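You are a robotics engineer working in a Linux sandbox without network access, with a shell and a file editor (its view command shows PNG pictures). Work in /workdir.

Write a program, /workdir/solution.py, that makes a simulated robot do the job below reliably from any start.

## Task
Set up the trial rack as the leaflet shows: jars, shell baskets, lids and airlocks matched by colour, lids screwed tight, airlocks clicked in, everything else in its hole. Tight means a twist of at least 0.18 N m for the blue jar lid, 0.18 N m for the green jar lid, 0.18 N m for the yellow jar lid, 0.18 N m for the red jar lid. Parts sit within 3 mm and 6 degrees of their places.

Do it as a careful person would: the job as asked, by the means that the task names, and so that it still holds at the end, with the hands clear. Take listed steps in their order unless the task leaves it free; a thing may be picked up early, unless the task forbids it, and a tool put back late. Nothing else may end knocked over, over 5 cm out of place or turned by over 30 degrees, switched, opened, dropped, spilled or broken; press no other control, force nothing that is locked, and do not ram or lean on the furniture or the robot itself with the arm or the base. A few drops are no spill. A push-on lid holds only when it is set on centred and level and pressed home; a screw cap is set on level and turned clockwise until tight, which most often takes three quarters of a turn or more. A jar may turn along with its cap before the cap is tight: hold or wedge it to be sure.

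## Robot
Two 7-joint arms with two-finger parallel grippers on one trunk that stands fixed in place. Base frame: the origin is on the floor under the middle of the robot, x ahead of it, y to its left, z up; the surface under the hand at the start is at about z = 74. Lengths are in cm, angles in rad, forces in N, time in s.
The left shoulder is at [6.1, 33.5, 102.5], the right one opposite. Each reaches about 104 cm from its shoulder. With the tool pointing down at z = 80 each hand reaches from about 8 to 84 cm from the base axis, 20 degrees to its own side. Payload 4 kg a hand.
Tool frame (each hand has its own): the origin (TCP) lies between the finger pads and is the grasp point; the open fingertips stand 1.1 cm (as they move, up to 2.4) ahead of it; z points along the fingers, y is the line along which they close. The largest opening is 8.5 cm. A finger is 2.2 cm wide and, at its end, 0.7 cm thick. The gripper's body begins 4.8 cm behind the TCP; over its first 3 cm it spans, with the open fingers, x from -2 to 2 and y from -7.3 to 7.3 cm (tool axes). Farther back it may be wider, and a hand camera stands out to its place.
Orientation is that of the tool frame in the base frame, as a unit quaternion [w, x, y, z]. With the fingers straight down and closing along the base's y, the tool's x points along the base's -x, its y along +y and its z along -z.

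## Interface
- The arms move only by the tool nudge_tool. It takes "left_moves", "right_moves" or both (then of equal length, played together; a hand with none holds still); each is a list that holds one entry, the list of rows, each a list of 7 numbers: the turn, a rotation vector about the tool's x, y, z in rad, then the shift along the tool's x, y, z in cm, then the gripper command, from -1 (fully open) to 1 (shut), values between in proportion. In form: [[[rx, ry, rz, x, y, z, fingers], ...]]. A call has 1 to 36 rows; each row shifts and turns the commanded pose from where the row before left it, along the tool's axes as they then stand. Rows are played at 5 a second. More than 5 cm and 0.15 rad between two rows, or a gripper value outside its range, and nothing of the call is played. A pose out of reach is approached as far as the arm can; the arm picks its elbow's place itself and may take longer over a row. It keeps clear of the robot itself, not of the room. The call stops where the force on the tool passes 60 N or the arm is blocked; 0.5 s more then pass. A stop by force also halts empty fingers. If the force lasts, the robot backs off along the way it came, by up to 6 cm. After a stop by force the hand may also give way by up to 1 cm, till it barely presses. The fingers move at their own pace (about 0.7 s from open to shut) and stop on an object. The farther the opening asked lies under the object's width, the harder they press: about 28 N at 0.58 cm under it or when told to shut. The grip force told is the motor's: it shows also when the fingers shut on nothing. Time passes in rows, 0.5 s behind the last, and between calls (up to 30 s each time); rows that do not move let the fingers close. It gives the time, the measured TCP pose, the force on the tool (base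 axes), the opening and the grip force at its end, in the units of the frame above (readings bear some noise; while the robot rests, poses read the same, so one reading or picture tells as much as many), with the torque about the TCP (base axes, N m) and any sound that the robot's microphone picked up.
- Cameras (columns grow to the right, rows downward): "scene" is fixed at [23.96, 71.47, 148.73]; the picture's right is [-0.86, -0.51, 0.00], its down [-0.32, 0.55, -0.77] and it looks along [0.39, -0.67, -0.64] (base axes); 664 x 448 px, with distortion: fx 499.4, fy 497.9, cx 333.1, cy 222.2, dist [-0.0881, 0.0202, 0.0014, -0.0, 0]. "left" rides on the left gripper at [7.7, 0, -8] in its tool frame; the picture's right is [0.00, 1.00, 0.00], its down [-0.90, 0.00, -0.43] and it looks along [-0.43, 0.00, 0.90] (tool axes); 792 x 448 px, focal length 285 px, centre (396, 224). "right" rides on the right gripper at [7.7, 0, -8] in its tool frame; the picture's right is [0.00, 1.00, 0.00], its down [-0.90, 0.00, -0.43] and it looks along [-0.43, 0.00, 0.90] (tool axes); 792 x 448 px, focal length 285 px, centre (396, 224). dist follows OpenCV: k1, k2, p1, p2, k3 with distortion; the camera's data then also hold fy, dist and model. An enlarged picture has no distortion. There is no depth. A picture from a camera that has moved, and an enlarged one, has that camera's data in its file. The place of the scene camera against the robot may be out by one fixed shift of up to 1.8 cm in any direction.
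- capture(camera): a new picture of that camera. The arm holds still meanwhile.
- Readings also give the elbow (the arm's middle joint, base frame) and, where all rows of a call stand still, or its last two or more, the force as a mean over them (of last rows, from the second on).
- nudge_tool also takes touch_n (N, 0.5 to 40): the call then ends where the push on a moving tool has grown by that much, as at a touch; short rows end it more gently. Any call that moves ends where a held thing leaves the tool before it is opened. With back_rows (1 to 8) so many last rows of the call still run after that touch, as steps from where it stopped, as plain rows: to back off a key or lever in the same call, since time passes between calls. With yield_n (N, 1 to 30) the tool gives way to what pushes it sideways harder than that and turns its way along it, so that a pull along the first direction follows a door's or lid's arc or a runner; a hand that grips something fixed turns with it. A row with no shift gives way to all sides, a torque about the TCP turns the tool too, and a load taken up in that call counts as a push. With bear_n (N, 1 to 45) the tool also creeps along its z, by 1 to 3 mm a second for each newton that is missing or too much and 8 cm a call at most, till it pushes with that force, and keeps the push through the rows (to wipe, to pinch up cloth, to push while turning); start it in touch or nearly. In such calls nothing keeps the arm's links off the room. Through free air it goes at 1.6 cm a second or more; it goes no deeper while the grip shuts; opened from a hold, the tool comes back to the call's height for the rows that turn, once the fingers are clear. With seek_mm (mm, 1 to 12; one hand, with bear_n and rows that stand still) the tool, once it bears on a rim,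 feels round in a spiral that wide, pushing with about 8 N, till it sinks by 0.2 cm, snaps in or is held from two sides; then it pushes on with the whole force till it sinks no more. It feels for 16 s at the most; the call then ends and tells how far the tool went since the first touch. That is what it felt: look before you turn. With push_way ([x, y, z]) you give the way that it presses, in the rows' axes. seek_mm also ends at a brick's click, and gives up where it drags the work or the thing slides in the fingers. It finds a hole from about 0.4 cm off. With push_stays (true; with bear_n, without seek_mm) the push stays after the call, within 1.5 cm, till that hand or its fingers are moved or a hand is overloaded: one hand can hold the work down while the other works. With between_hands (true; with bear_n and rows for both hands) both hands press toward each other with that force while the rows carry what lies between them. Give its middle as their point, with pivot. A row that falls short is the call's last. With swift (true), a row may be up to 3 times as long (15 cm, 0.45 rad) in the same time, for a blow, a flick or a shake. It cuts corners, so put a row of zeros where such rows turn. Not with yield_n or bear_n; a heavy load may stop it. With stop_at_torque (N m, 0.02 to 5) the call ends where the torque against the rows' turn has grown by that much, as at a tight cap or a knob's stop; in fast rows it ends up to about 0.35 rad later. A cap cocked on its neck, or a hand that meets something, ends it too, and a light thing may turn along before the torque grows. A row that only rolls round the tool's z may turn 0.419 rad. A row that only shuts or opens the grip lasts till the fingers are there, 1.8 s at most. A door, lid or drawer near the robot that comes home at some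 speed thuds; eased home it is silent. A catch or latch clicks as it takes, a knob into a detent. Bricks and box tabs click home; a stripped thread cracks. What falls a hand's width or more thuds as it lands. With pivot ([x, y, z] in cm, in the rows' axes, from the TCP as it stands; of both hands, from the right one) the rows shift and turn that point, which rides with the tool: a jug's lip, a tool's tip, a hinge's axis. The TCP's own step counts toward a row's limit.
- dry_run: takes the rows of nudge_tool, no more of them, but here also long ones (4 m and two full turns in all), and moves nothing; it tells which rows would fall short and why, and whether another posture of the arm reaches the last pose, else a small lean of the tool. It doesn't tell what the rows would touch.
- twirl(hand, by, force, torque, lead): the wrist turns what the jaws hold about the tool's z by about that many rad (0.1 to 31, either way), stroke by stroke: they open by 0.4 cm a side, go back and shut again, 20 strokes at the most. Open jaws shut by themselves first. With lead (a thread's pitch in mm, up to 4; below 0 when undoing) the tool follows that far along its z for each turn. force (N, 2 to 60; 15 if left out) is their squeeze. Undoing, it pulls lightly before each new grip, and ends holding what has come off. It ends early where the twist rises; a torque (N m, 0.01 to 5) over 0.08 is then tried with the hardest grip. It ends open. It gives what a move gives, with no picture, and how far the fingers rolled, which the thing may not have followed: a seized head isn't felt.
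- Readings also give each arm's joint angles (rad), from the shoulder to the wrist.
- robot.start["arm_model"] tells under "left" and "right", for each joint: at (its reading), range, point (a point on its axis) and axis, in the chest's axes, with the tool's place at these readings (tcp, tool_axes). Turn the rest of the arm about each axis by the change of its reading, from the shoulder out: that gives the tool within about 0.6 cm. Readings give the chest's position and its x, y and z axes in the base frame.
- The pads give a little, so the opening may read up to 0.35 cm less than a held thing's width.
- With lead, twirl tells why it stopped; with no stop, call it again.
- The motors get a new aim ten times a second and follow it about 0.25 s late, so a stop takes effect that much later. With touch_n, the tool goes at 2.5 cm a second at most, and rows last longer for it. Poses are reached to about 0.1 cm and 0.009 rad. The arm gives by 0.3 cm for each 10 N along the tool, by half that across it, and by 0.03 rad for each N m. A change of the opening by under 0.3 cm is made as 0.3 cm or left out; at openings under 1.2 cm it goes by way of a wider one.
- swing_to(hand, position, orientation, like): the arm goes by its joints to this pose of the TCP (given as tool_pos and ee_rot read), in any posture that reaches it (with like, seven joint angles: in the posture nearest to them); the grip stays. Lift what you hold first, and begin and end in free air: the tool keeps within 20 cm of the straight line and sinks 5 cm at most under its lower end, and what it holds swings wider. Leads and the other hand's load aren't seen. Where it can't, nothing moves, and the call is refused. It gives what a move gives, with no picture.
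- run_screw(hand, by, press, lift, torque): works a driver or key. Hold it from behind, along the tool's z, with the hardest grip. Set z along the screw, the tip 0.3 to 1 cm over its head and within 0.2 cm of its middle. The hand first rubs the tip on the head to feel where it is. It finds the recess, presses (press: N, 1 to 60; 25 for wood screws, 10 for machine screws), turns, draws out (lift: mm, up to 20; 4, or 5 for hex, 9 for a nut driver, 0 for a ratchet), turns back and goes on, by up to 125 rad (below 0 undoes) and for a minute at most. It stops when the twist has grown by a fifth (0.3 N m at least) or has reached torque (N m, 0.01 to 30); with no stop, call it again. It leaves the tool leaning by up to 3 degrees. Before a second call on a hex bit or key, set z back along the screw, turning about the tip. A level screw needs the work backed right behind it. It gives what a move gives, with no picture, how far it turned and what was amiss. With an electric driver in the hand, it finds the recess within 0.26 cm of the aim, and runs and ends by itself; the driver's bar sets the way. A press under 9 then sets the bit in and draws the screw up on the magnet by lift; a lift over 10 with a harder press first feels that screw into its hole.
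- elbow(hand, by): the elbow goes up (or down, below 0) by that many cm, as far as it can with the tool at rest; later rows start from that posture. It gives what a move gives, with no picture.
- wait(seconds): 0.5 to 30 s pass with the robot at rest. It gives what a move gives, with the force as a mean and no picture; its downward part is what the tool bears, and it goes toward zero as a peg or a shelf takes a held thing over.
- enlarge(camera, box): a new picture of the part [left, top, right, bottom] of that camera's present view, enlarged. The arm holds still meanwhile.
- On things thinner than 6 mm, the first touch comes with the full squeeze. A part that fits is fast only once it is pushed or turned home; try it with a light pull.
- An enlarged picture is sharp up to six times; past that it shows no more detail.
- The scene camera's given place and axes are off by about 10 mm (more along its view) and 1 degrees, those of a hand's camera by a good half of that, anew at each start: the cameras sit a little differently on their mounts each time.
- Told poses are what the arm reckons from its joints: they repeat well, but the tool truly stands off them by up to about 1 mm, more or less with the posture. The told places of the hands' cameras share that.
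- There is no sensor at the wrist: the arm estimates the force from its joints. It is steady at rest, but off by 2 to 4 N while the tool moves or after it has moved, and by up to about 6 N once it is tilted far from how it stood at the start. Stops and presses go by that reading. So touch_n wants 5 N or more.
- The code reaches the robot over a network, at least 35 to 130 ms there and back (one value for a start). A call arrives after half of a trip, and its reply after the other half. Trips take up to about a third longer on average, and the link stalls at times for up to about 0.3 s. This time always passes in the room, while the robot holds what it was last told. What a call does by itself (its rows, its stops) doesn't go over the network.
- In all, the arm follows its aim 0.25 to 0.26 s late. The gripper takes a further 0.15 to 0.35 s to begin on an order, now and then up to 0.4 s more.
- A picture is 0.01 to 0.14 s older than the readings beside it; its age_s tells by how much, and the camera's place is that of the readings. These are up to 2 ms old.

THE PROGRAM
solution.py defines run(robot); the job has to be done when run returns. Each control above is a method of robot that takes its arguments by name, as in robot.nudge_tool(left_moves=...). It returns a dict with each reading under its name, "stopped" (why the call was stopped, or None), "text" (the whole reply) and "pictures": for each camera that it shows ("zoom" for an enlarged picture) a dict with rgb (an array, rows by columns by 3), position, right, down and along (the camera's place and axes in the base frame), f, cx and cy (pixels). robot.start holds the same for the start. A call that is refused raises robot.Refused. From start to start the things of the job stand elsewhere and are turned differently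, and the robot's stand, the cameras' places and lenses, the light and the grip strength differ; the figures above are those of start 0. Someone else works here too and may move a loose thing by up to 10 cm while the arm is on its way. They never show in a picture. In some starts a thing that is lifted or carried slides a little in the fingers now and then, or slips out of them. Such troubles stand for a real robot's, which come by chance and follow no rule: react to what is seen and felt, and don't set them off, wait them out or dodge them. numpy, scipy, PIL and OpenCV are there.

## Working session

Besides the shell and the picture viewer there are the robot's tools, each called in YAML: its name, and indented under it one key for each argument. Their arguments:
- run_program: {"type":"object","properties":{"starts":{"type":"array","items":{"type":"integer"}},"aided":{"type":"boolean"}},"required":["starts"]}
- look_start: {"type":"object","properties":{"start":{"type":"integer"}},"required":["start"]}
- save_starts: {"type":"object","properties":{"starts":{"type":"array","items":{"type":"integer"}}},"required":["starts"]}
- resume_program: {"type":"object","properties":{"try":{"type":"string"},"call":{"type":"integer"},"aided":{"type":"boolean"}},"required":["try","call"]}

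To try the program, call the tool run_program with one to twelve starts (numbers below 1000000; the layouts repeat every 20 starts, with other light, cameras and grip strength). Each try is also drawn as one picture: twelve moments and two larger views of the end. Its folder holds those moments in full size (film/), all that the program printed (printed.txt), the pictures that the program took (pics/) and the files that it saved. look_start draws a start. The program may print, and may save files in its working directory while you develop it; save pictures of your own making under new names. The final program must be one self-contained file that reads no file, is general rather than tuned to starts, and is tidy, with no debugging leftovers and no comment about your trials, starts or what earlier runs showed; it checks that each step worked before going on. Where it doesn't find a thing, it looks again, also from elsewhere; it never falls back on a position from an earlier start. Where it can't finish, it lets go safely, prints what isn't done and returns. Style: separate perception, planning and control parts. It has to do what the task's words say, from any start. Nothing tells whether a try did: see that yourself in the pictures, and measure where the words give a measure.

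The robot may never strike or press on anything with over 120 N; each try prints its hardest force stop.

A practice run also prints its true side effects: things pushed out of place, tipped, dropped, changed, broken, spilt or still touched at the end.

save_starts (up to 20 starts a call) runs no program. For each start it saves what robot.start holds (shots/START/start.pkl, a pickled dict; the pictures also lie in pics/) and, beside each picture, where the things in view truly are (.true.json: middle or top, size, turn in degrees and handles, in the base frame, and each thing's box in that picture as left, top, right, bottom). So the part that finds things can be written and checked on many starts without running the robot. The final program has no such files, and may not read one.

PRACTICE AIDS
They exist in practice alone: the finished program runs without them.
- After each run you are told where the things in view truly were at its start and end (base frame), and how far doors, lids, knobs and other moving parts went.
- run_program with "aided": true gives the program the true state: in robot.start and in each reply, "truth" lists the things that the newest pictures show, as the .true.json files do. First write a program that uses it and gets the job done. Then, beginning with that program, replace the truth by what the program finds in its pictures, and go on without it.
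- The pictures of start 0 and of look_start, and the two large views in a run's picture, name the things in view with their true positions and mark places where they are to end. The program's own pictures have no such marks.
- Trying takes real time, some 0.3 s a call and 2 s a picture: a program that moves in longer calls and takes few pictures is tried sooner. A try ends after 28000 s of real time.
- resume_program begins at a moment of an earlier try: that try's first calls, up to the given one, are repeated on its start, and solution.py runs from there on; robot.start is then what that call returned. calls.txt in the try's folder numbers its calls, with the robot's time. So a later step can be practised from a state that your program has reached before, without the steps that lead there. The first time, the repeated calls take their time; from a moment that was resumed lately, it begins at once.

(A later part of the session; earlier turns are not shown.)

View /tmp/a.png

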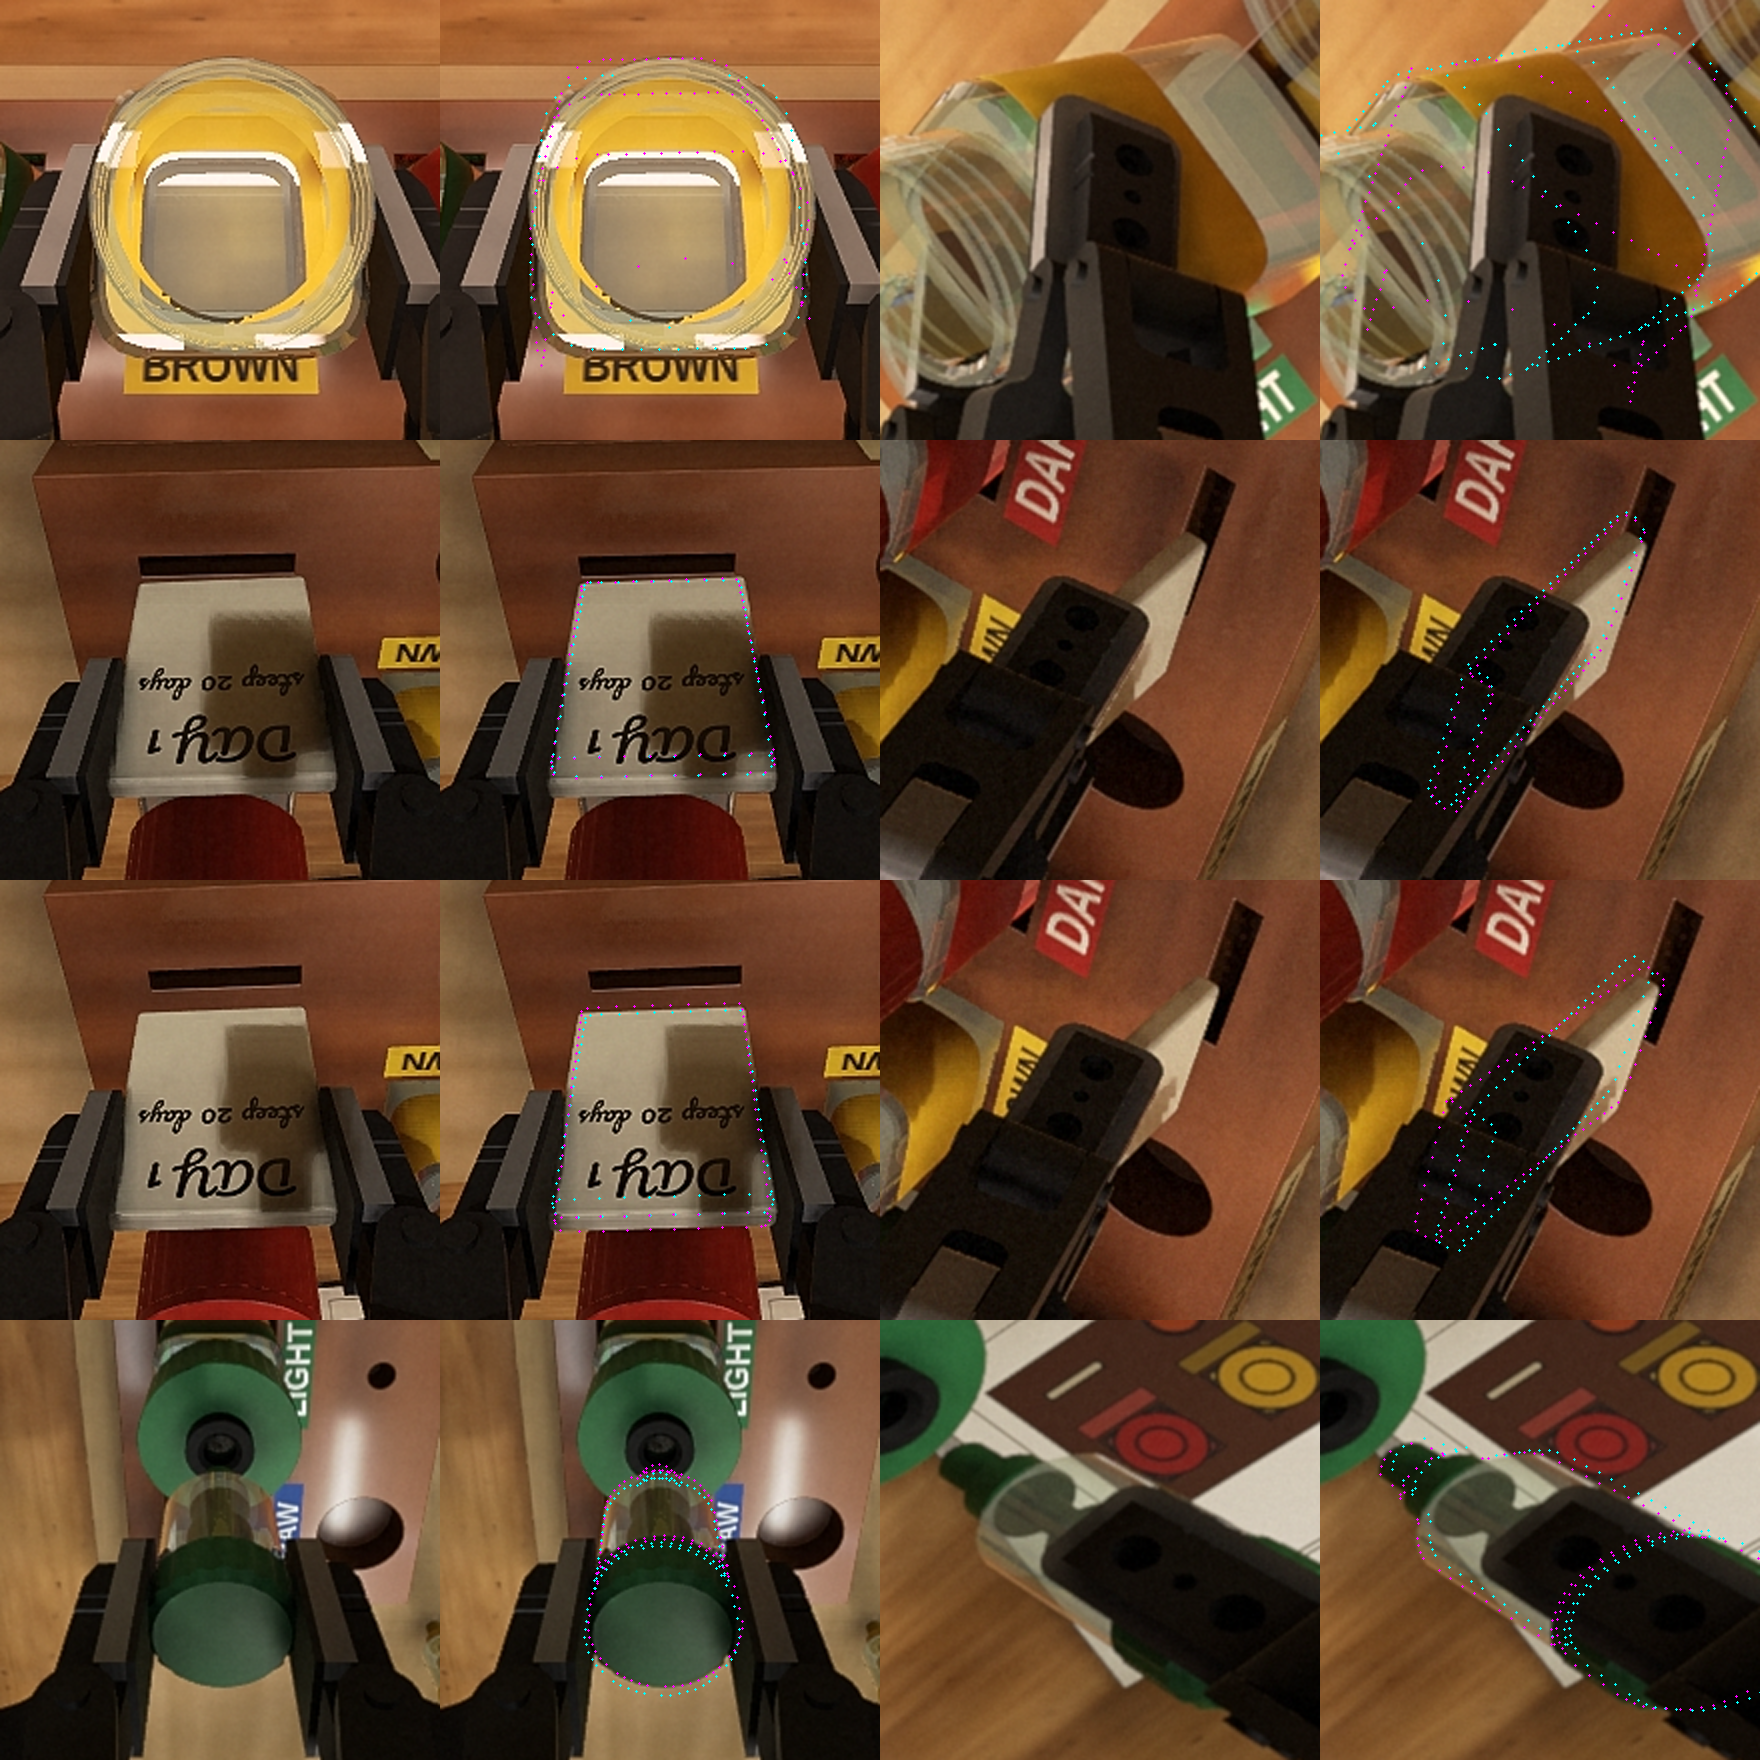

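```bash
cd /workdir; ls; wc -l src/*; ls tools; ls runs | tail -30
```

```text
pics
runs
shots
solution.py
src
start0
tools
   130 src/00_head.py
   348 src/20_models.py
   601 src/30_perception.py
    75 src/40_kinematics.py
   349 src/50_planning.py
   404 src/60_control.py
    89 src/70_job.py
  1996 total
b_held.py
ba.py
build.py
cases.py
colstat.py
data.py
dev.py
ed.py
exp2.py
exp3.py
exp4.py
exp_base.py
exp_lid.py
exp_rig.py
lab.py
lib.py
mont.py
prof.py
py
t_find.py
t_held.py
t_lab.py
t_leaf.py
t_mk.py
t_mk2.py
t_ov.py
t_plan.py
t_rack.py
t_reach.py
t_ref.py
007_start20
007_start21
007_start22
007_start23
008_start24
008_start25
008_start26
008_start27
008_start28
008_start29
008_start30
008_start31
009_start32
009_start33
009_start34
009_start35
009_start36
009_start37
009_start38
009_start39
010_start0
011_start0
011_start4
012_start0
013_start1
013_start12
013_start13
013_start16
013_start3
013_start7
```

```bash
cd /workdir; cat src/00_head.py src/20_models.py
```

```text
"""Sets up the trial rack as its leaflet shows.

Sections: geometry, models of the things, perception, kinematics, planning, control, the job.
Lengths are in cm and angles in rad; poses are 4 x 4 matrices in the base frame unless named otherwise.
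"""
import contextlib
import copy
import functools
import itertools
from collections import Counter
from dataclasses import dataclass, replace

import cv2
import numpy as np
from scipy import ndimage
from scipy.spatial.transform import Rotation

# ======================================================================================================
# Geometry
# ======================================================================================================

X, Y, Z = np.eye(3)
HANDS = ("left", "right")
SIDE = {"left": 1.0, "right": -1.0}
TOOL_DOWN = np.diag([-1.0, 1.0, -1.0])


def other_hand(hand):
    return HANDS[1 - HANDS.index(hand)]


def unit(v):
    return v / np.maximum(np.linalg.norm(v, axis=-1, keepdims=True), 1e-12)


def wrap(angle):
    return (angle + np.pi) % (2 * np.pi) - np.pi


def turn(rotvec):
    return Rotation.from_rotvec(rotvec).as_matrix()


def rotvec_of(rot):
    return Rotation.from_matrix(rot).as_rotvec()


def pose(position=(0, 0, 0), rot=np.eye(3)):
    position, rot = np.asarray(position, float), np.asarray(rot, float)
    out = np.zeros(np.broadcast_shapes(position.shape[:-1], rot.shape[:-2]) + (4, 4))
    out[..., :3, :3], out[..., :3, 3], out[..., 3, 3] = rot, position, 1
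    return out


def inverse(frame):
    rot = np.swapaxes(frame[..., :3, :3], -1, -2)
    return pose(-(rot @ frame[..., :3, 3:])[..., 0], rot)


def apply(frame, points):
    """Points (n, 3) of one frame or of a stack of frames, in the outer frame."""
    return np.asarray(points, float) @ np.swapaxes(frame[..., :3, :3], -1, -2) + frame[..., None, :3, 3]


def shifted(frame, by):
    out = np.array(frame, float)
    out[..., :3, 3] += by
    return out


def moved(frame, twist, about):
    """A pose, or a stack of poses, after a shift twist[:3] and a turn twist[3:] about a point of its own frame."""
    rot = turn(twist[..., 3:]) @ frame[..., :3, :3]
    return pose(frame[..., :3, 3] + twist[..., :3] + (frame[..., :3, :3] - rot) @ about, rot)


def twist_between(old, new, about):
    return np.r_[apply(new, [about])[0] - apply(old, [about])[0], rotvec_of(new[:3, :3] @ old[:3, :3].T)]


def swing(a, b):
    """Rotation vector of the shortest turn from direction a to direction b."""
    axis = np.cross(a, b)
    size = np.linalg.norm(axis, axis=-1, keepdims=True)
    return unit(axis + 1e-9 * X) * np.arctan2(size, np.sum(a * b, axis=-1, keepdims=True))


def angle_between(a, b):
    return float(np.arccos(np.clip(unit(a) @ unit(b), -1, 1)))


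def spun(frame, angles):
    """A stack of poses: the frame turned about its own z axis by each of the angles."""
    return frame @ pose(rot=turn(np.outer(angles, Z)))


def tool_rot(yaw, lean=(0, 0, 0)):
    """Tool pointing down, turned by yaw about the vertical, then leant by a rotation vector."""
    return turn(lean) @ turn(np.multiply.outer(yaw, Z)) @ TOOL_DOWN


def poses_along(positions, rots, step, roll):
    """Even steps of a motion whose positions and rotations are functions of a share from 0 to 1."""
    probe = np.linspace(0, 1, 13)
    shifts = np.linalg.norm(np.diff(positions(probe), axis=0), axis=1)
    turns = np.linalg.norm(rotvec_of(np.swapaxes(rots(probe)[:-1], 1, 2) @ rots(probe)[1:]), axis=1)
    count = int(np.ceil(12 * max(shifts.max() / step, turns.max() / roll, 1e-6)))
    shares = np.arange(1, count + 1) / count
    return pose(positions(shares), rots(shares))


def line(start, end, step=3.5, roll=0.12):
    """Poses on the straight way from one pose to another, without the first."""
    shift, rotvec = end[:3, 3] - start[:3, 3], rotvec_of(end[:3, :3] @ start[:3, :3].T)
    return poses_along(lambda share: start[:3, 3] + np.outer(share, shift),
                       lambda share: turn(np.outer(share, rotvec)) @ start[:3, :3], step, roll)


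def level_lines(start, end, rider, step=3.5, roll=0.13):
    """Like line, but the rider (axes that are fixed in the moving frame) yaws about the vertical and leans no more
    than at the ends. Gives the way with the shorter yaw, then the one that yaws the other way round."""
    ends = np.array([start[:3, :3], end[:3, :3]]) @ rider
    leans = swing(Z, ends[:, :, 2])
    first, last = rotvec_of(turn(-leans) @ ends)[:, 2]
    shift, short = end[:3, 3] - start[:3, 3], wrap(last - first)
    for yaw in (short, short - np.copysign(2 * np.pi, short)):
        if abs(yaw) < 5.7:
            yield poses_along(lambda share: start[:3, 3] + np.outer(share, shift),
                              lambda share: (turn(leans[0] + np.outer(share, leans[1] - leans[0]))
                                             @ turn(np.outer(first + share * yaw, Z)) @ rider.T), step, roll)

# ======================================================================================================
# Models of the things
# ======================================================================================================

COLOURS = ("blue", "green", "yellow", "red")

# What a pixel can be taken for. HIDDEN pixels tell nothing.
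WOOD, BLUE, GREEN, YELLOW, RED, PINK, ORANGE, AMBER, PALE, WHITE, BLACK, ROSY, HIDDEN = range(13)
# Further paints of a model's faces. OWN stands for the colour that tells a thing from the others of its kind.
CREAM, MESH, GLASS, PLAIN, NOT_WHITE, ANY, OWN = range(13, 20)
COLOUR_LABEL = dict(zip(COLOURS, (BLUE, GREEN, YELLOW, RED)))


@dataclass
class Edges:
    """Points on a model's visible edges, each with the edge's way, the way into its painted side and that paint."""
    points: np.ndarray
    along: np.ndarray
    inward: np.ndarray
    paints: np.ndarray

    def only(self, keep):
        return Edges(self.points[keep], self.along[keep], self.inward[keep], self.paints[keep])

    @staticmethod
    def joined(parts):
        return Edges(*map(np.concatenate, zip(*(vars(part).values() for part in parts))))

    @staticmethod
    def rectangle(middle, half, paint):
        """The sides of a level rectangle, given by its middle and half its size."""
        sides = []
        for out, along in ((X, Y), (-X, Y), (Y, X), (-Y, X)):
            length = along[:2] @ half - 0.25
            places = np.linspace(-length, length, 2 + int(length * 3))
            sides.append(Edges(middle + out * abs(out[:2] @ half) + np.outer(places, along), np.tile(along, (len(places), 1)),
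                               np.tile(-out, (len(places), 1)), np.full(len(places), paint)))
        return Edges.joined(sides)


def disc(radius, z, paint=ANY):
    return radius, radius, radius, z, paint


def box_distance(points, low, high):
    excess = np.maximum(low - points, points - high)
    return np.linalg.norm(np.maximum(excess, 0), axis=-1) + np.minimum(excess.max(-1), 0)


class Shape:
    """A solid made of rings about its z axis, from its foot up.

    A ring is a rounded rectangle: half its length, half its width, its corner radius, its height, and the
    paint of the face that leads from it to the next ring.
    """

    CELL, REACH = 0.05, 4.0
    SPACING = 0.19              # of the points on its edges
    SLIVER = 0.009              # a face that looks narrower than this angle has no edges that can be told apart

    def __init__(self, *rings, lines=(), patches=220):
        rings = np.array([disc(0, rings[0][3], rings[0][4]), *rings, disc(0, rings[-1][3])], float)
        self.height = rings[:, 3].max()
        self.lines = [line % (len(rings) - 1) for line in lines]
        self.paints = rings[:-1, 4].astype(int)
        cores = rings[:, :2] - rings[:, 2:3]
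        signs, angles = self._outline(cores.any())
        self.outward = np.c_[np.cos(angles), np.sin(angles), 0 * angles]
        self.vertices = rings[:, 2, None, None] * self.outward + rings[:, 3, None, None] * Z
        self.vertices[..., :2] += cores[:, None] * signs
        self.slopes = np.diff(self.vertices, axis=0)
        around = np.linalg.norm(self.vertices - np.roll(self.vertices, 1, axis=1), axis=-1).cumsum(1)
        self.spaced = np.diff(around // self.SPACING, prepend=-1) > 0
        self.normals = unit(self.slopes[..., 2:] * self.outward - np.sum(self.slopes * self.outward, -1)[..., None] * Z)
        self.middle = self.height / 2 * Z
        self.radius = np.linalg.norm(self.vertices - self.middle, axis=-1).max()
        self.skin = np.unique(self.vertices[:, ::2].reshape(-1, 3).round(2), axis=0)
        self._scatter_patches(patches)
        self.tables = [(core, self._distance_table(rings[1:-1][np.all(np.isclose(cores[1:-1], core), 1)]))
                       for core in np.unique(cores[1:-1].round(6), axis=0)]

    @staticmethod
    def _outline(has_flats):
        if not has_flats:
            return np.zeros((48, 2)), np.linspace(0, 2 * np.pi, 48, endpoint=False)
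        signs = np.r_[np.c_[np.ones(8), np.linspace(-0.85, 0.85, 8)], np.ones((6, 2))]
        angles = np.r_[np.zeros(8), np.linspace(0, np.pi / 2, 6)]
        quarters = np.arange(4) * np.pi / 2
        return (np.concatenate([signs @ turn(q * Z)[:2, :2].T for q in quarters]),
                np.concatenate([angles + q for q in quarters]))

    def _scatter_patches(self, count):
        """Small patches of equal area that cover the painted faces."""
        sides = np.roll(self.vertices, -1, axis=1) - self.vertices
        areas = np.linalg.norm(np.cross(self.slopes, (sides[1:] + sides[:-1]) / 2), axis=-1)
        areas[self.paints == ANY] = 0
        shares = (np.arange(count) + 0.5) / count
        face, place = np.unravel_index(np.searchsorted(np.cumsum(areas) / areas.sum(), shares), areas.shape)
        low, high = (np.linalg.norm(sides[face + k, place], axis=1) ** 2 for k in (0, 1))
        up, around = (np.arange(count) * step % 1 for step in (0.618034, 0.754878))
        up = (up * (np.sqrt(low) + np.sqrt(high)) / (np.sqrt(low) + np.sqrt(low + up * (high - low)) + 1e-9))[:, None]
        self.patches = (self.vertices[face, place] + up * self.slopes[face, place]
                        + around[:, None] * ((1 - up) * sides[face, place] + up * sides[face + 1, place]))
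        self.patch_normals = self.normals[face, place] * areas.sum() / count
        self.patch_paints = self.paints[face]

    def _distance_table(self, rings):
        """By height and by distance from the rectangle that these rings' corners are rounded about."""
        profile = np.r_[[[0, rings[0, 3]]], rings[:, 2:4], [[0, rings[-1, 3]]]] + [0, self.REACH]
        inside = np.zeros((int((self.height + 2 * self.REACH) / self.CELL),
                           int((profile[:, 0].max() + self.REACH) / self.CELL)), np.uint8)
        cv2.fillPoly(inside, [(profile / self.CELL).round().astype(np.int32)], 1)
        return self.CELL * (ndimage.distance_transform_edt(1 - inside) - ndimage.distance_transform_edt(inside) + inside)

    def distance(self, points):
        """From the surface, below zero inside; it levels off at REACH."""
        distances = []
        for core, table in self.tables:
            out = np.linalg.norm(np.maximum(np.abs(points[..., :2]) - core, 0), axis=-1)
            rows = np.clip((points[..., 2] + self.REACH) / self.CELL + 0.5, 0, table.shape[0] - 1)
            distances.append(table[rows.astype(int), np.minimum(out / self.CELL + 0.5, table.shape[1] - 1).astype(int)])
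        return functools.reduce(np.minimum, distances)

    def edges(self, eye):
        """Outlines, creases and borders between paints, as seen from a point in the shape's own frame."""
        facing = np.sum(self.normals * (eye - self.vertices[:-1]), -1)
        lengths = np.linalg.norm(self.slopes, axis=-1)
        seen, found = facing > 0, []
        sliver = seen & (lengths > 0.5) & (lengths * facing / np.sum((eye - self.vertices[:-1]) ** 2, -1) < self.SLIVER)
        for face, paint in enumerate(self.paints):
            if paint in (ANY, MESH):
                continue
            for ring, other, way in ((face, face - 1, 1), (face + 1, face + 1, -1)):
                if 0 <= other < len(self.paints):
                    border = ~seen[other] | (self.paints[other] != paint)
                    crease = (way > 0) & ((np.sum(self.normals[face] * self.normals[other], 1) < 0.5) | (ring in self.lines))
                    on = seen[face] & ~sliver[face] & ~sliver[other] & (border | crease) & self.spaced[ring]
                    found.append(Edges(self.vertices[ring, on], np.cross(Z, self.outward[on]),
                                       way * self.slopes[face, on], np.where(border, paint, ANY)[on]))
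                    if paint == GLASS:
                        found[-1] = found[-1].only(found[-1].paints == GLASS)
            for place in np.flatnonzero(seen[face] != np.roll(seen[face], -1)):
                pair = [place, (place + 1) % seen.shape[1]]
                blend = facing[face, pair[::-1]] * [1, -1] / np.diff(facing[face, pair])
                foot, slope, normal = (blend @ part[face, pair] for part in (self.vertices, self.slopes, self.normals))
                count = int(np.linalg.norm(np.cross(slope, unit(eye - foot))) / self.SPACING)
                found.append(Edges(foot + np.outer((np.arange(count) + 0.5) / max(count, 1), slope),
                                   np.tile(slope, (count, 1)), np.tile(-normal, (count, 1)), np.full(count, paint)))
        edges = Edges.joined(found)
        return edges.only(~self.hides(edges.points, eye, -0.07))

    def hides(self, points, eye, margin):
        """Whether the lines of sight to the points pass nearer to the shape than the margin."""
        ways = unit(eye - points)
        nearest = np.sum((self.middle - points) * ways, 1)
        steps = np.maximum(nearest[:, None] + np.linspace(-self.radius, self.radius, 40), 0)
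        return self.distance(points[:, None] + steps[..., None] * ways[:, None]).min(1) < margin


@dataclass(frozen=True)
class Grip:
    """Where the pads may take a part."""
    height: float               # of the middle of their contact, over the part's foot
    overlap: float              # by which the fingertips pass that middle
    width: float
    cost: float = 0
    quarters: tuple = None      # quarter turns about the part at which the pads meet flats; None if it is round there


@dataclass(frozen=True, eq=False)
class Kind:
    """A kind of part: its shape, where it is gripped, and how high its foot is over the rack's top."""
    name: str
    shape: Shape
    grips: tuple
    entry: float                # where it first meets what takes it
    seat: float                 # where it comes to rest
    likeness: int = 0           # in how many ways, turned about its axis, it goes there; 0 if it is round
    reversed_about: float = 0   # its colours look the same when it is turned end for end about this height
    push: float = 0             # force that it needs to click in


FLATS = (0, 1, 2, 3)
JAR = Kind("jar", Shape(
    (2.2, 2.2, 0.88, 0, GLASS), (2.5, 2.5, 1.18, 0.3, GLASS), (2.52, 2.52, 1.2, 2.8, OWN), (2.52, 2.52, 1.2, 5.6, GLASS),
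    (2.5, 2.5, 1.18, 6.0, GLASS), (2.2, 2.2, 0.88, 6.3, GLASS), disc(2.15, 6.3, GLASS), disc(2.15, 8.0), patches=400),
    grips=(Grip(4.7, 1.3, 5.0, 0, FLATS), Grip(5.2, 0.8, 5.0, 0.4, FLATS), Grip(7.2, 0.8, 4.3, 1.5), Grip(2.5, 1.0, 5.0, 3, FLATS)),
    entry=0.0, seat=-2.2, likeness=4, reversed_about=4.2)
BASKET = Kind("basket", Shape(
    disc(1.4, 0), disc(1.7, 0.3), disc(1.7, 0.6, MESH), disc(1.7, 5.4), disc(1.7, 5.8, OWN), disc(2.2, 5.8, OWN),
    disc(2.2, 7.2, OWN), disc(1.55, 7.2)),
    grips=(Grip(6.6, 0.75, 4.4), Grip(2.6, 1.0, 3.4, 3)), entry=5.8, seat=0.0)
LID = Kind("lid", Shape(
    disc(2.7, 0, OWN), disc(2.7, 3.1, OWN), disc(1.1, 3.1, BLACK), disc(1.1, 3.8, BLACK)),
    grips=(Grip(2.0, 1.0, 5.4), Grip(2.4, 0.7, 5.4, 0.5), Grip(1.2, 0.8, 5.4, 3)), entry=7.2, seat=5.25)
AIRLOCK = Kind("airlock", Shape(
    disc(0.38, 0, OWN), disc(0.5, 0.12, OWN), disc(0.5, 1.0, OWN), disc(0.8, 1.0, OWN), disc(0.8, 1.7, GLASS),
    disc(1.0, 1.7, GLASS), disc(1.4, 2.15, GLASS), disc(1.4, 5.0, OWN), disc(1.48, 5.0, OWN), disc(1.48, 6.0, OWN),
    disc(1.33, 6.2, OWN)),
    grips=(Grip(5.4, 1.4, 3.0), Grip(5.2, 0.8, 3.0, 0.3), Grip(3.2, 0.8, 2.8, 3)), entry=8.4, seat=7.4, push=25)
FUNNEL = Kind("funnel", Shape(
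    disc(0.55, 0, OWN), disc(0.55, 2.0, OWN), disc(0.9, 2.0, OWN), disc(0.9, 2.3, OWN), disc(2.6, 4.7, OWN),
    disc(2.6, 5.8, OWN), disc(2.42, 5.8, OWN), lines=[-1]),
    grips=(Grip(5.25, 0.9, 5.2), Grip(5.25, 0.3, 5.2, 2.5), Grip(1.0, 0.6, 1.1, 3)), entry=0.0, seat=-2.0)
BOTTLE = Kind("bottle", Shape(
    disc(1.8, 0, OWN), disc(2.1, 0.3, OWN), disc(2.1, 3.0, CREAM), disc(2.1, 5.8, OWN), disc(2.1, 6.4, OWN),
    disc(1.0, 8.0, PALE), disc(1.18, 8.0, PALE), disc(1.18, 9.5, PALE)),
    grips=(Grip(5.2, 1.2, 4.2), Grip(5.6, 0.8, 4.2, 0.4), Grip(8.8, 0.7, 2.4, 1.5), Grip(2.5, 1.0, 4.2, 3)),
    entry=0.0, seat=-2.2)
MARKER = Kind("marker", Shape(
    (0.22, 2.13, 0.09, 0, CREAM), (0.3, 2.21, 0.17, 0.08, CREAM), (0.3, 2.21, 0.17, 5.92, OWN), (0.22, 2.13, 0.09, 6.0, OWN)),
    grips=(Grip(4.8, 1.2, 4.5, 0, (0, 2)), Grip(5.0, 1.0, 0.6, 1.0, (1, 3)), Grip(4.8, 0.25, 4.5, 1.5, (0, 2))),
    entry=0.0, seat=-2.2, likeness=1)
CUP = Kind("cup", Shape(
    disc(1.45, 0, OWN), disc(1.7, 0.25, OWN), disc(1.7, 4.55, OWN), disc(1.45, 4.55, OWN), lines=[-1]),
    grips=(Grip(3.8, 1.0, 3.4), Grip(4.0, 0.7, 3.4, 0.4), Grip(1.6, 0.8, 3.4, 3)),
    entry=0.0, seat=-2.2, reversed_about=2.3)

STEPS = ((JAR,), (BASKET,), (LID,), (AIRLOCK,), (FUNNEL, BOTTLE), (MARKER, CUP))       # the leaflet's order
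STANDS_ON = {BASKET: JAR, LID: BASKET, AIRLOCK: LID}
LID_TIGHT_SEAT, THREAD_PITCH, LID_TORQUE = 4.6, 0.3, 0.27


def block(half_length, half_width, corner, height):
    return Shape((half_length, half_width, corner, 0, WOOD), (half_length, half_width, corner, height, WOOD))


class Leaflet:
    """The leaflet's front, which leans back. Its origin is the middle of its foot; it faces -x."""

    HALF_WIDTH, HEIGHT, LEAN = 21.2, 30.2, 0.53
    middle = np.array([0, 0, 4.0])

    def __init__(self):
        across, up = (part.ravel() for part in np.meshgrid(np.arange(-25, 25.1, 2.0), np.arange(-3, 30, 2.0)))
        inside = (np.abs(across) < self.HALF_WIDTH) & (up > 0)
        self.patches, self.patch_paints = np.c_[0 * up, across, up], np.where(inside, PALE, NOT_WHITE)
        self.patch_normals = np.outer(np.where(inside, 4.0, 10.0), -X)
        front = Edges.rectangle(0 * X, (self.HEIGHT / 2, self.HALF_WIDTH), PALE)
        upright = turn(np.pi / 2 * Y).T
        self.borders = Edges(front.points @ upright + self.HEIGHT / 2 * Z, front.along @ upright, front.inward @ upright,
                             front.paints)

    def edges(self, eye):
        return self.borders

    def distance(self, points):
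        """From the leaflet and the prop behind it."""
        return box_distance(points, np.array([0, -self.HALF_WIDTH, -20]), np.array([25, self.HALF_WIDTH, self.HEIGHT]))


class Rack:
    """The rack on its board. Its origin is the middle of its top; the jars' pockets lie towards +x."""

    HALF = np.array([7.5, 17.5])
    TOP, BOARD, TABLE = 77.9, 74.9, 74.0
    middle = np.zeros(3)
    POCKETS = {colour: np.array([3.0, 12.75 - 8.5 * k, 0]) for k, colour in enumerate(COLOURS)}
    HOLES = {kind: np.array([-4.4, 13.0 - 8.5 * k, 0]) for k, kind in enumerate((BOTTLE, FUNNEL, CUP, MARKER))}
    BOARD_CORNERS = np.array([[-22, -44, -9], [10, 44, BOARD - TOP]])
    MARKER_STAND = np.array([-15, 4, BOARD - TOP])
    RING_STAND = block(1.2, 1.2, 1.2, 1.3)
    FIXTURES = (((0, 0), block(*HALF, 0.1, TOP - BOARD)), (MARKER_STAND[:2], block(1.1, 2.9, 0.1, 1.4)),
                *zip(((-15, -4), (-4, 23), (4, 39), (-4, -39), (4, -39)), [RING_STAND] * 5))
    LABEL_OFFSET, LABEL_HALF = np.array([-3.57, 0, 0]), np.array([0.7, 2.8])

    def __init__(self):
        borders = [Edges.rectangle(0 * X, self.HALF, ANY), Edges.rectangle(self.HOLES[MARKER], (0.35, 2.35), ANY)]
        patches = []
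        for colour, pocket in self.POCKETS.items():
            label, paint = pocket + self.LABEL_OFFSET, COLOUR_LABEL[colour]
            borders += [Edges.rectangle(pocket, (2.59, 2.59), ANY), Edges.rectangle(label, self.LABEL_HALF, paint)]
            for across in (-2.3, 0, 2.3):
                patches += [(*(label + [along, across, 0]), paint) for along in (-0.45, 0.45)]
                patches += [(*(label + [-1.3, across, 0]), PLAIN), (*(pocket + [across / 2, across / 2, -2.2]), paint),
                            (*(label + [across / 4, 3.6, 0]), PLAIN), (*(label + [across / 4, -3.6, 0]), PLAIN)]
        for kind, radius in ((BOTTLE, 2.2), (FUNNEL, 0.6), (CUP, 1.8)):
            angles = np.linspace(0, 2 * np.pi, int(radius * 14), endpoint=False)
            out = np.c_[np.cos(angles), np.sin(angles), 0 * angles]
            borders.append(Edges(self.HOLES[kind] + radius * out, np.cross(Z, out), -out, np.full(len(out), ANY)))
        self.borders = Edges.joined(borders)
        patches = np.array(patches)
        self.patches, self.patch_paints = patches[:, :3], patches[:, 3].astype(int)
        self.patch_normals = np.tile(Z, (len(patches), 1))

    def edges(self, eye):
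        return self.borders

    @classmethod
    def floor(cls, points):
        """Height of the rack, the board or the table under points of the rack's frame, in that frame."""
        on_rack = np.all(np.abs(points[..., :2]) < cls.HALF, -1)
        on_board = np.all((points[..., :2] > cls.BOARD_CORNERS[0, :2]) & (points[..., :2] < cls.BOARD_CORNERS[1, :2]), -1)
        return np.select([on_rack, on_board], [cls.TOP, cls.BOARD], cls.TABLE) - cls.TOP


class Gripper:
    """The hand in the tool frame, as blocks of eight corners each."""

    MAX_OPENING, FOCAL = 8.5, 285.0
    CAMERA = pose([7.73, 0, -8.04], [[0, -0.9027, -0.4303], [1, 0, 0], [0, -0.4303, 0.9027]])

    @staticmethod
    def tip(opening):
        """How far the fingertips stand ahead of the TCP."""
        return np.sqrt(5.7 ** 2 - (opening / 2 - 0.62) ** 2) - 3.29

    @staticmethod
    def _block(*ends):
        """From two rectangles, each given by its x range, y range and z."""
        return np.array([[[(x, y, z) for y in ys] for x in xs] for xs, ys, z in ends], float)

    @classmethod
    def fingers(cls, opening):
        half, tip = opening / 2, cls.tip(opening)
        pad, back, link = (half, half + 0.75), (half, half + 1.4), (half - 0.2, half + 3.0)
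        one = np.array([cls._block(((-0.85, 0.85), pad, tip), ((-1.1, 1.1), pad, tip - 0.35)),
                        cls._block(((-1.1, 1.1), pad, tip - 0.35), ((-1.1, 1.1), pad, tip - 3.8)),
                        cls._block(((-0.7, 0.7), back, tip - 0.6), ((-0.7, 0.7), back, tip - 3.8)),
                        cls._block(((-1.4, 1.4), back, tip - 3.7), ((-1.9, 1.9), link, tip - 4.6)),
                        cls._block(((-1.9, 1.9), link, tip - 4.6), ((-1.9, 1.9), (0.4, 5.4 + half / 3), -8.8))])
        return np.concatenate([one, one * [1, -1, 1]])

    @classmethod
    def body(cls):
        boxes = (((-2, 2), 4.2, -10, -4.8), ((-3.6, 3.6), 3.6, -20, -10), ((6.6, 10), 1.5, -11, -7.4),
                 ((3.6, 7), 1.0, -12.5, -9), ((3.5, 8), 4.6, -16.5, -13.5), ((-5.3, -2.8), 1.5, -11.8, -8.2),
                 ((-4.4, 4.4), 4.4, -36, -20))
        return np.array([cls._block((xs, (-y, y), back), (xs, (-y, y), front)) for xs, y, back, front in boxes])

    @classmethod
    @functools.lru_cache(maxsize=None)
    def skin(cls, opening, grip_width):
        """Points on the hand's surface, with the fingers as long as they get when they shut to the grip's width,
        and the room that each point should have to spare."""
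        fingers = cls.fingers(opening)
        fingers[[0, 5], 0, ..., 2] = cls.tip(grip_width)
        fingers[[0, 5], 1, ..., 2] = fingers[[1, 6], 0, ..., 2] = cls.tip(grip_width) - 0.35
        spacings = [0.6, 0.7, 0.8, 1.1, 1.6] * 2 + [2.2, 2.4, 1.3, 1.8, 1.8, 1.8, 3.5]
        points, spare = [], []
        for corners, spacing in zip(np.concatenate([fingers, cls.body()]), spacings):
            counts = [2 + int(np.linalg.norm(np.diff(corners, axis=k), axis=-1).max() / spacing) for k in range(3)]
            shares = np.array(list(itertools.product(*(np.linspace(0, 1, count) for count in counts))))
            shares = shares[np.any(shares % 1 == 0, axis=1)]
            points.append(np.einsum("ni,nj,nk,ijkx->nx", *(np.c_[1 - share, share] for share in shares.T), corners))
            spare.append(np.full(len(shares), 0.4 * max(spacing - 0.8, 0)))
        return np.concatenate(points), np.concatenate(spare)
```

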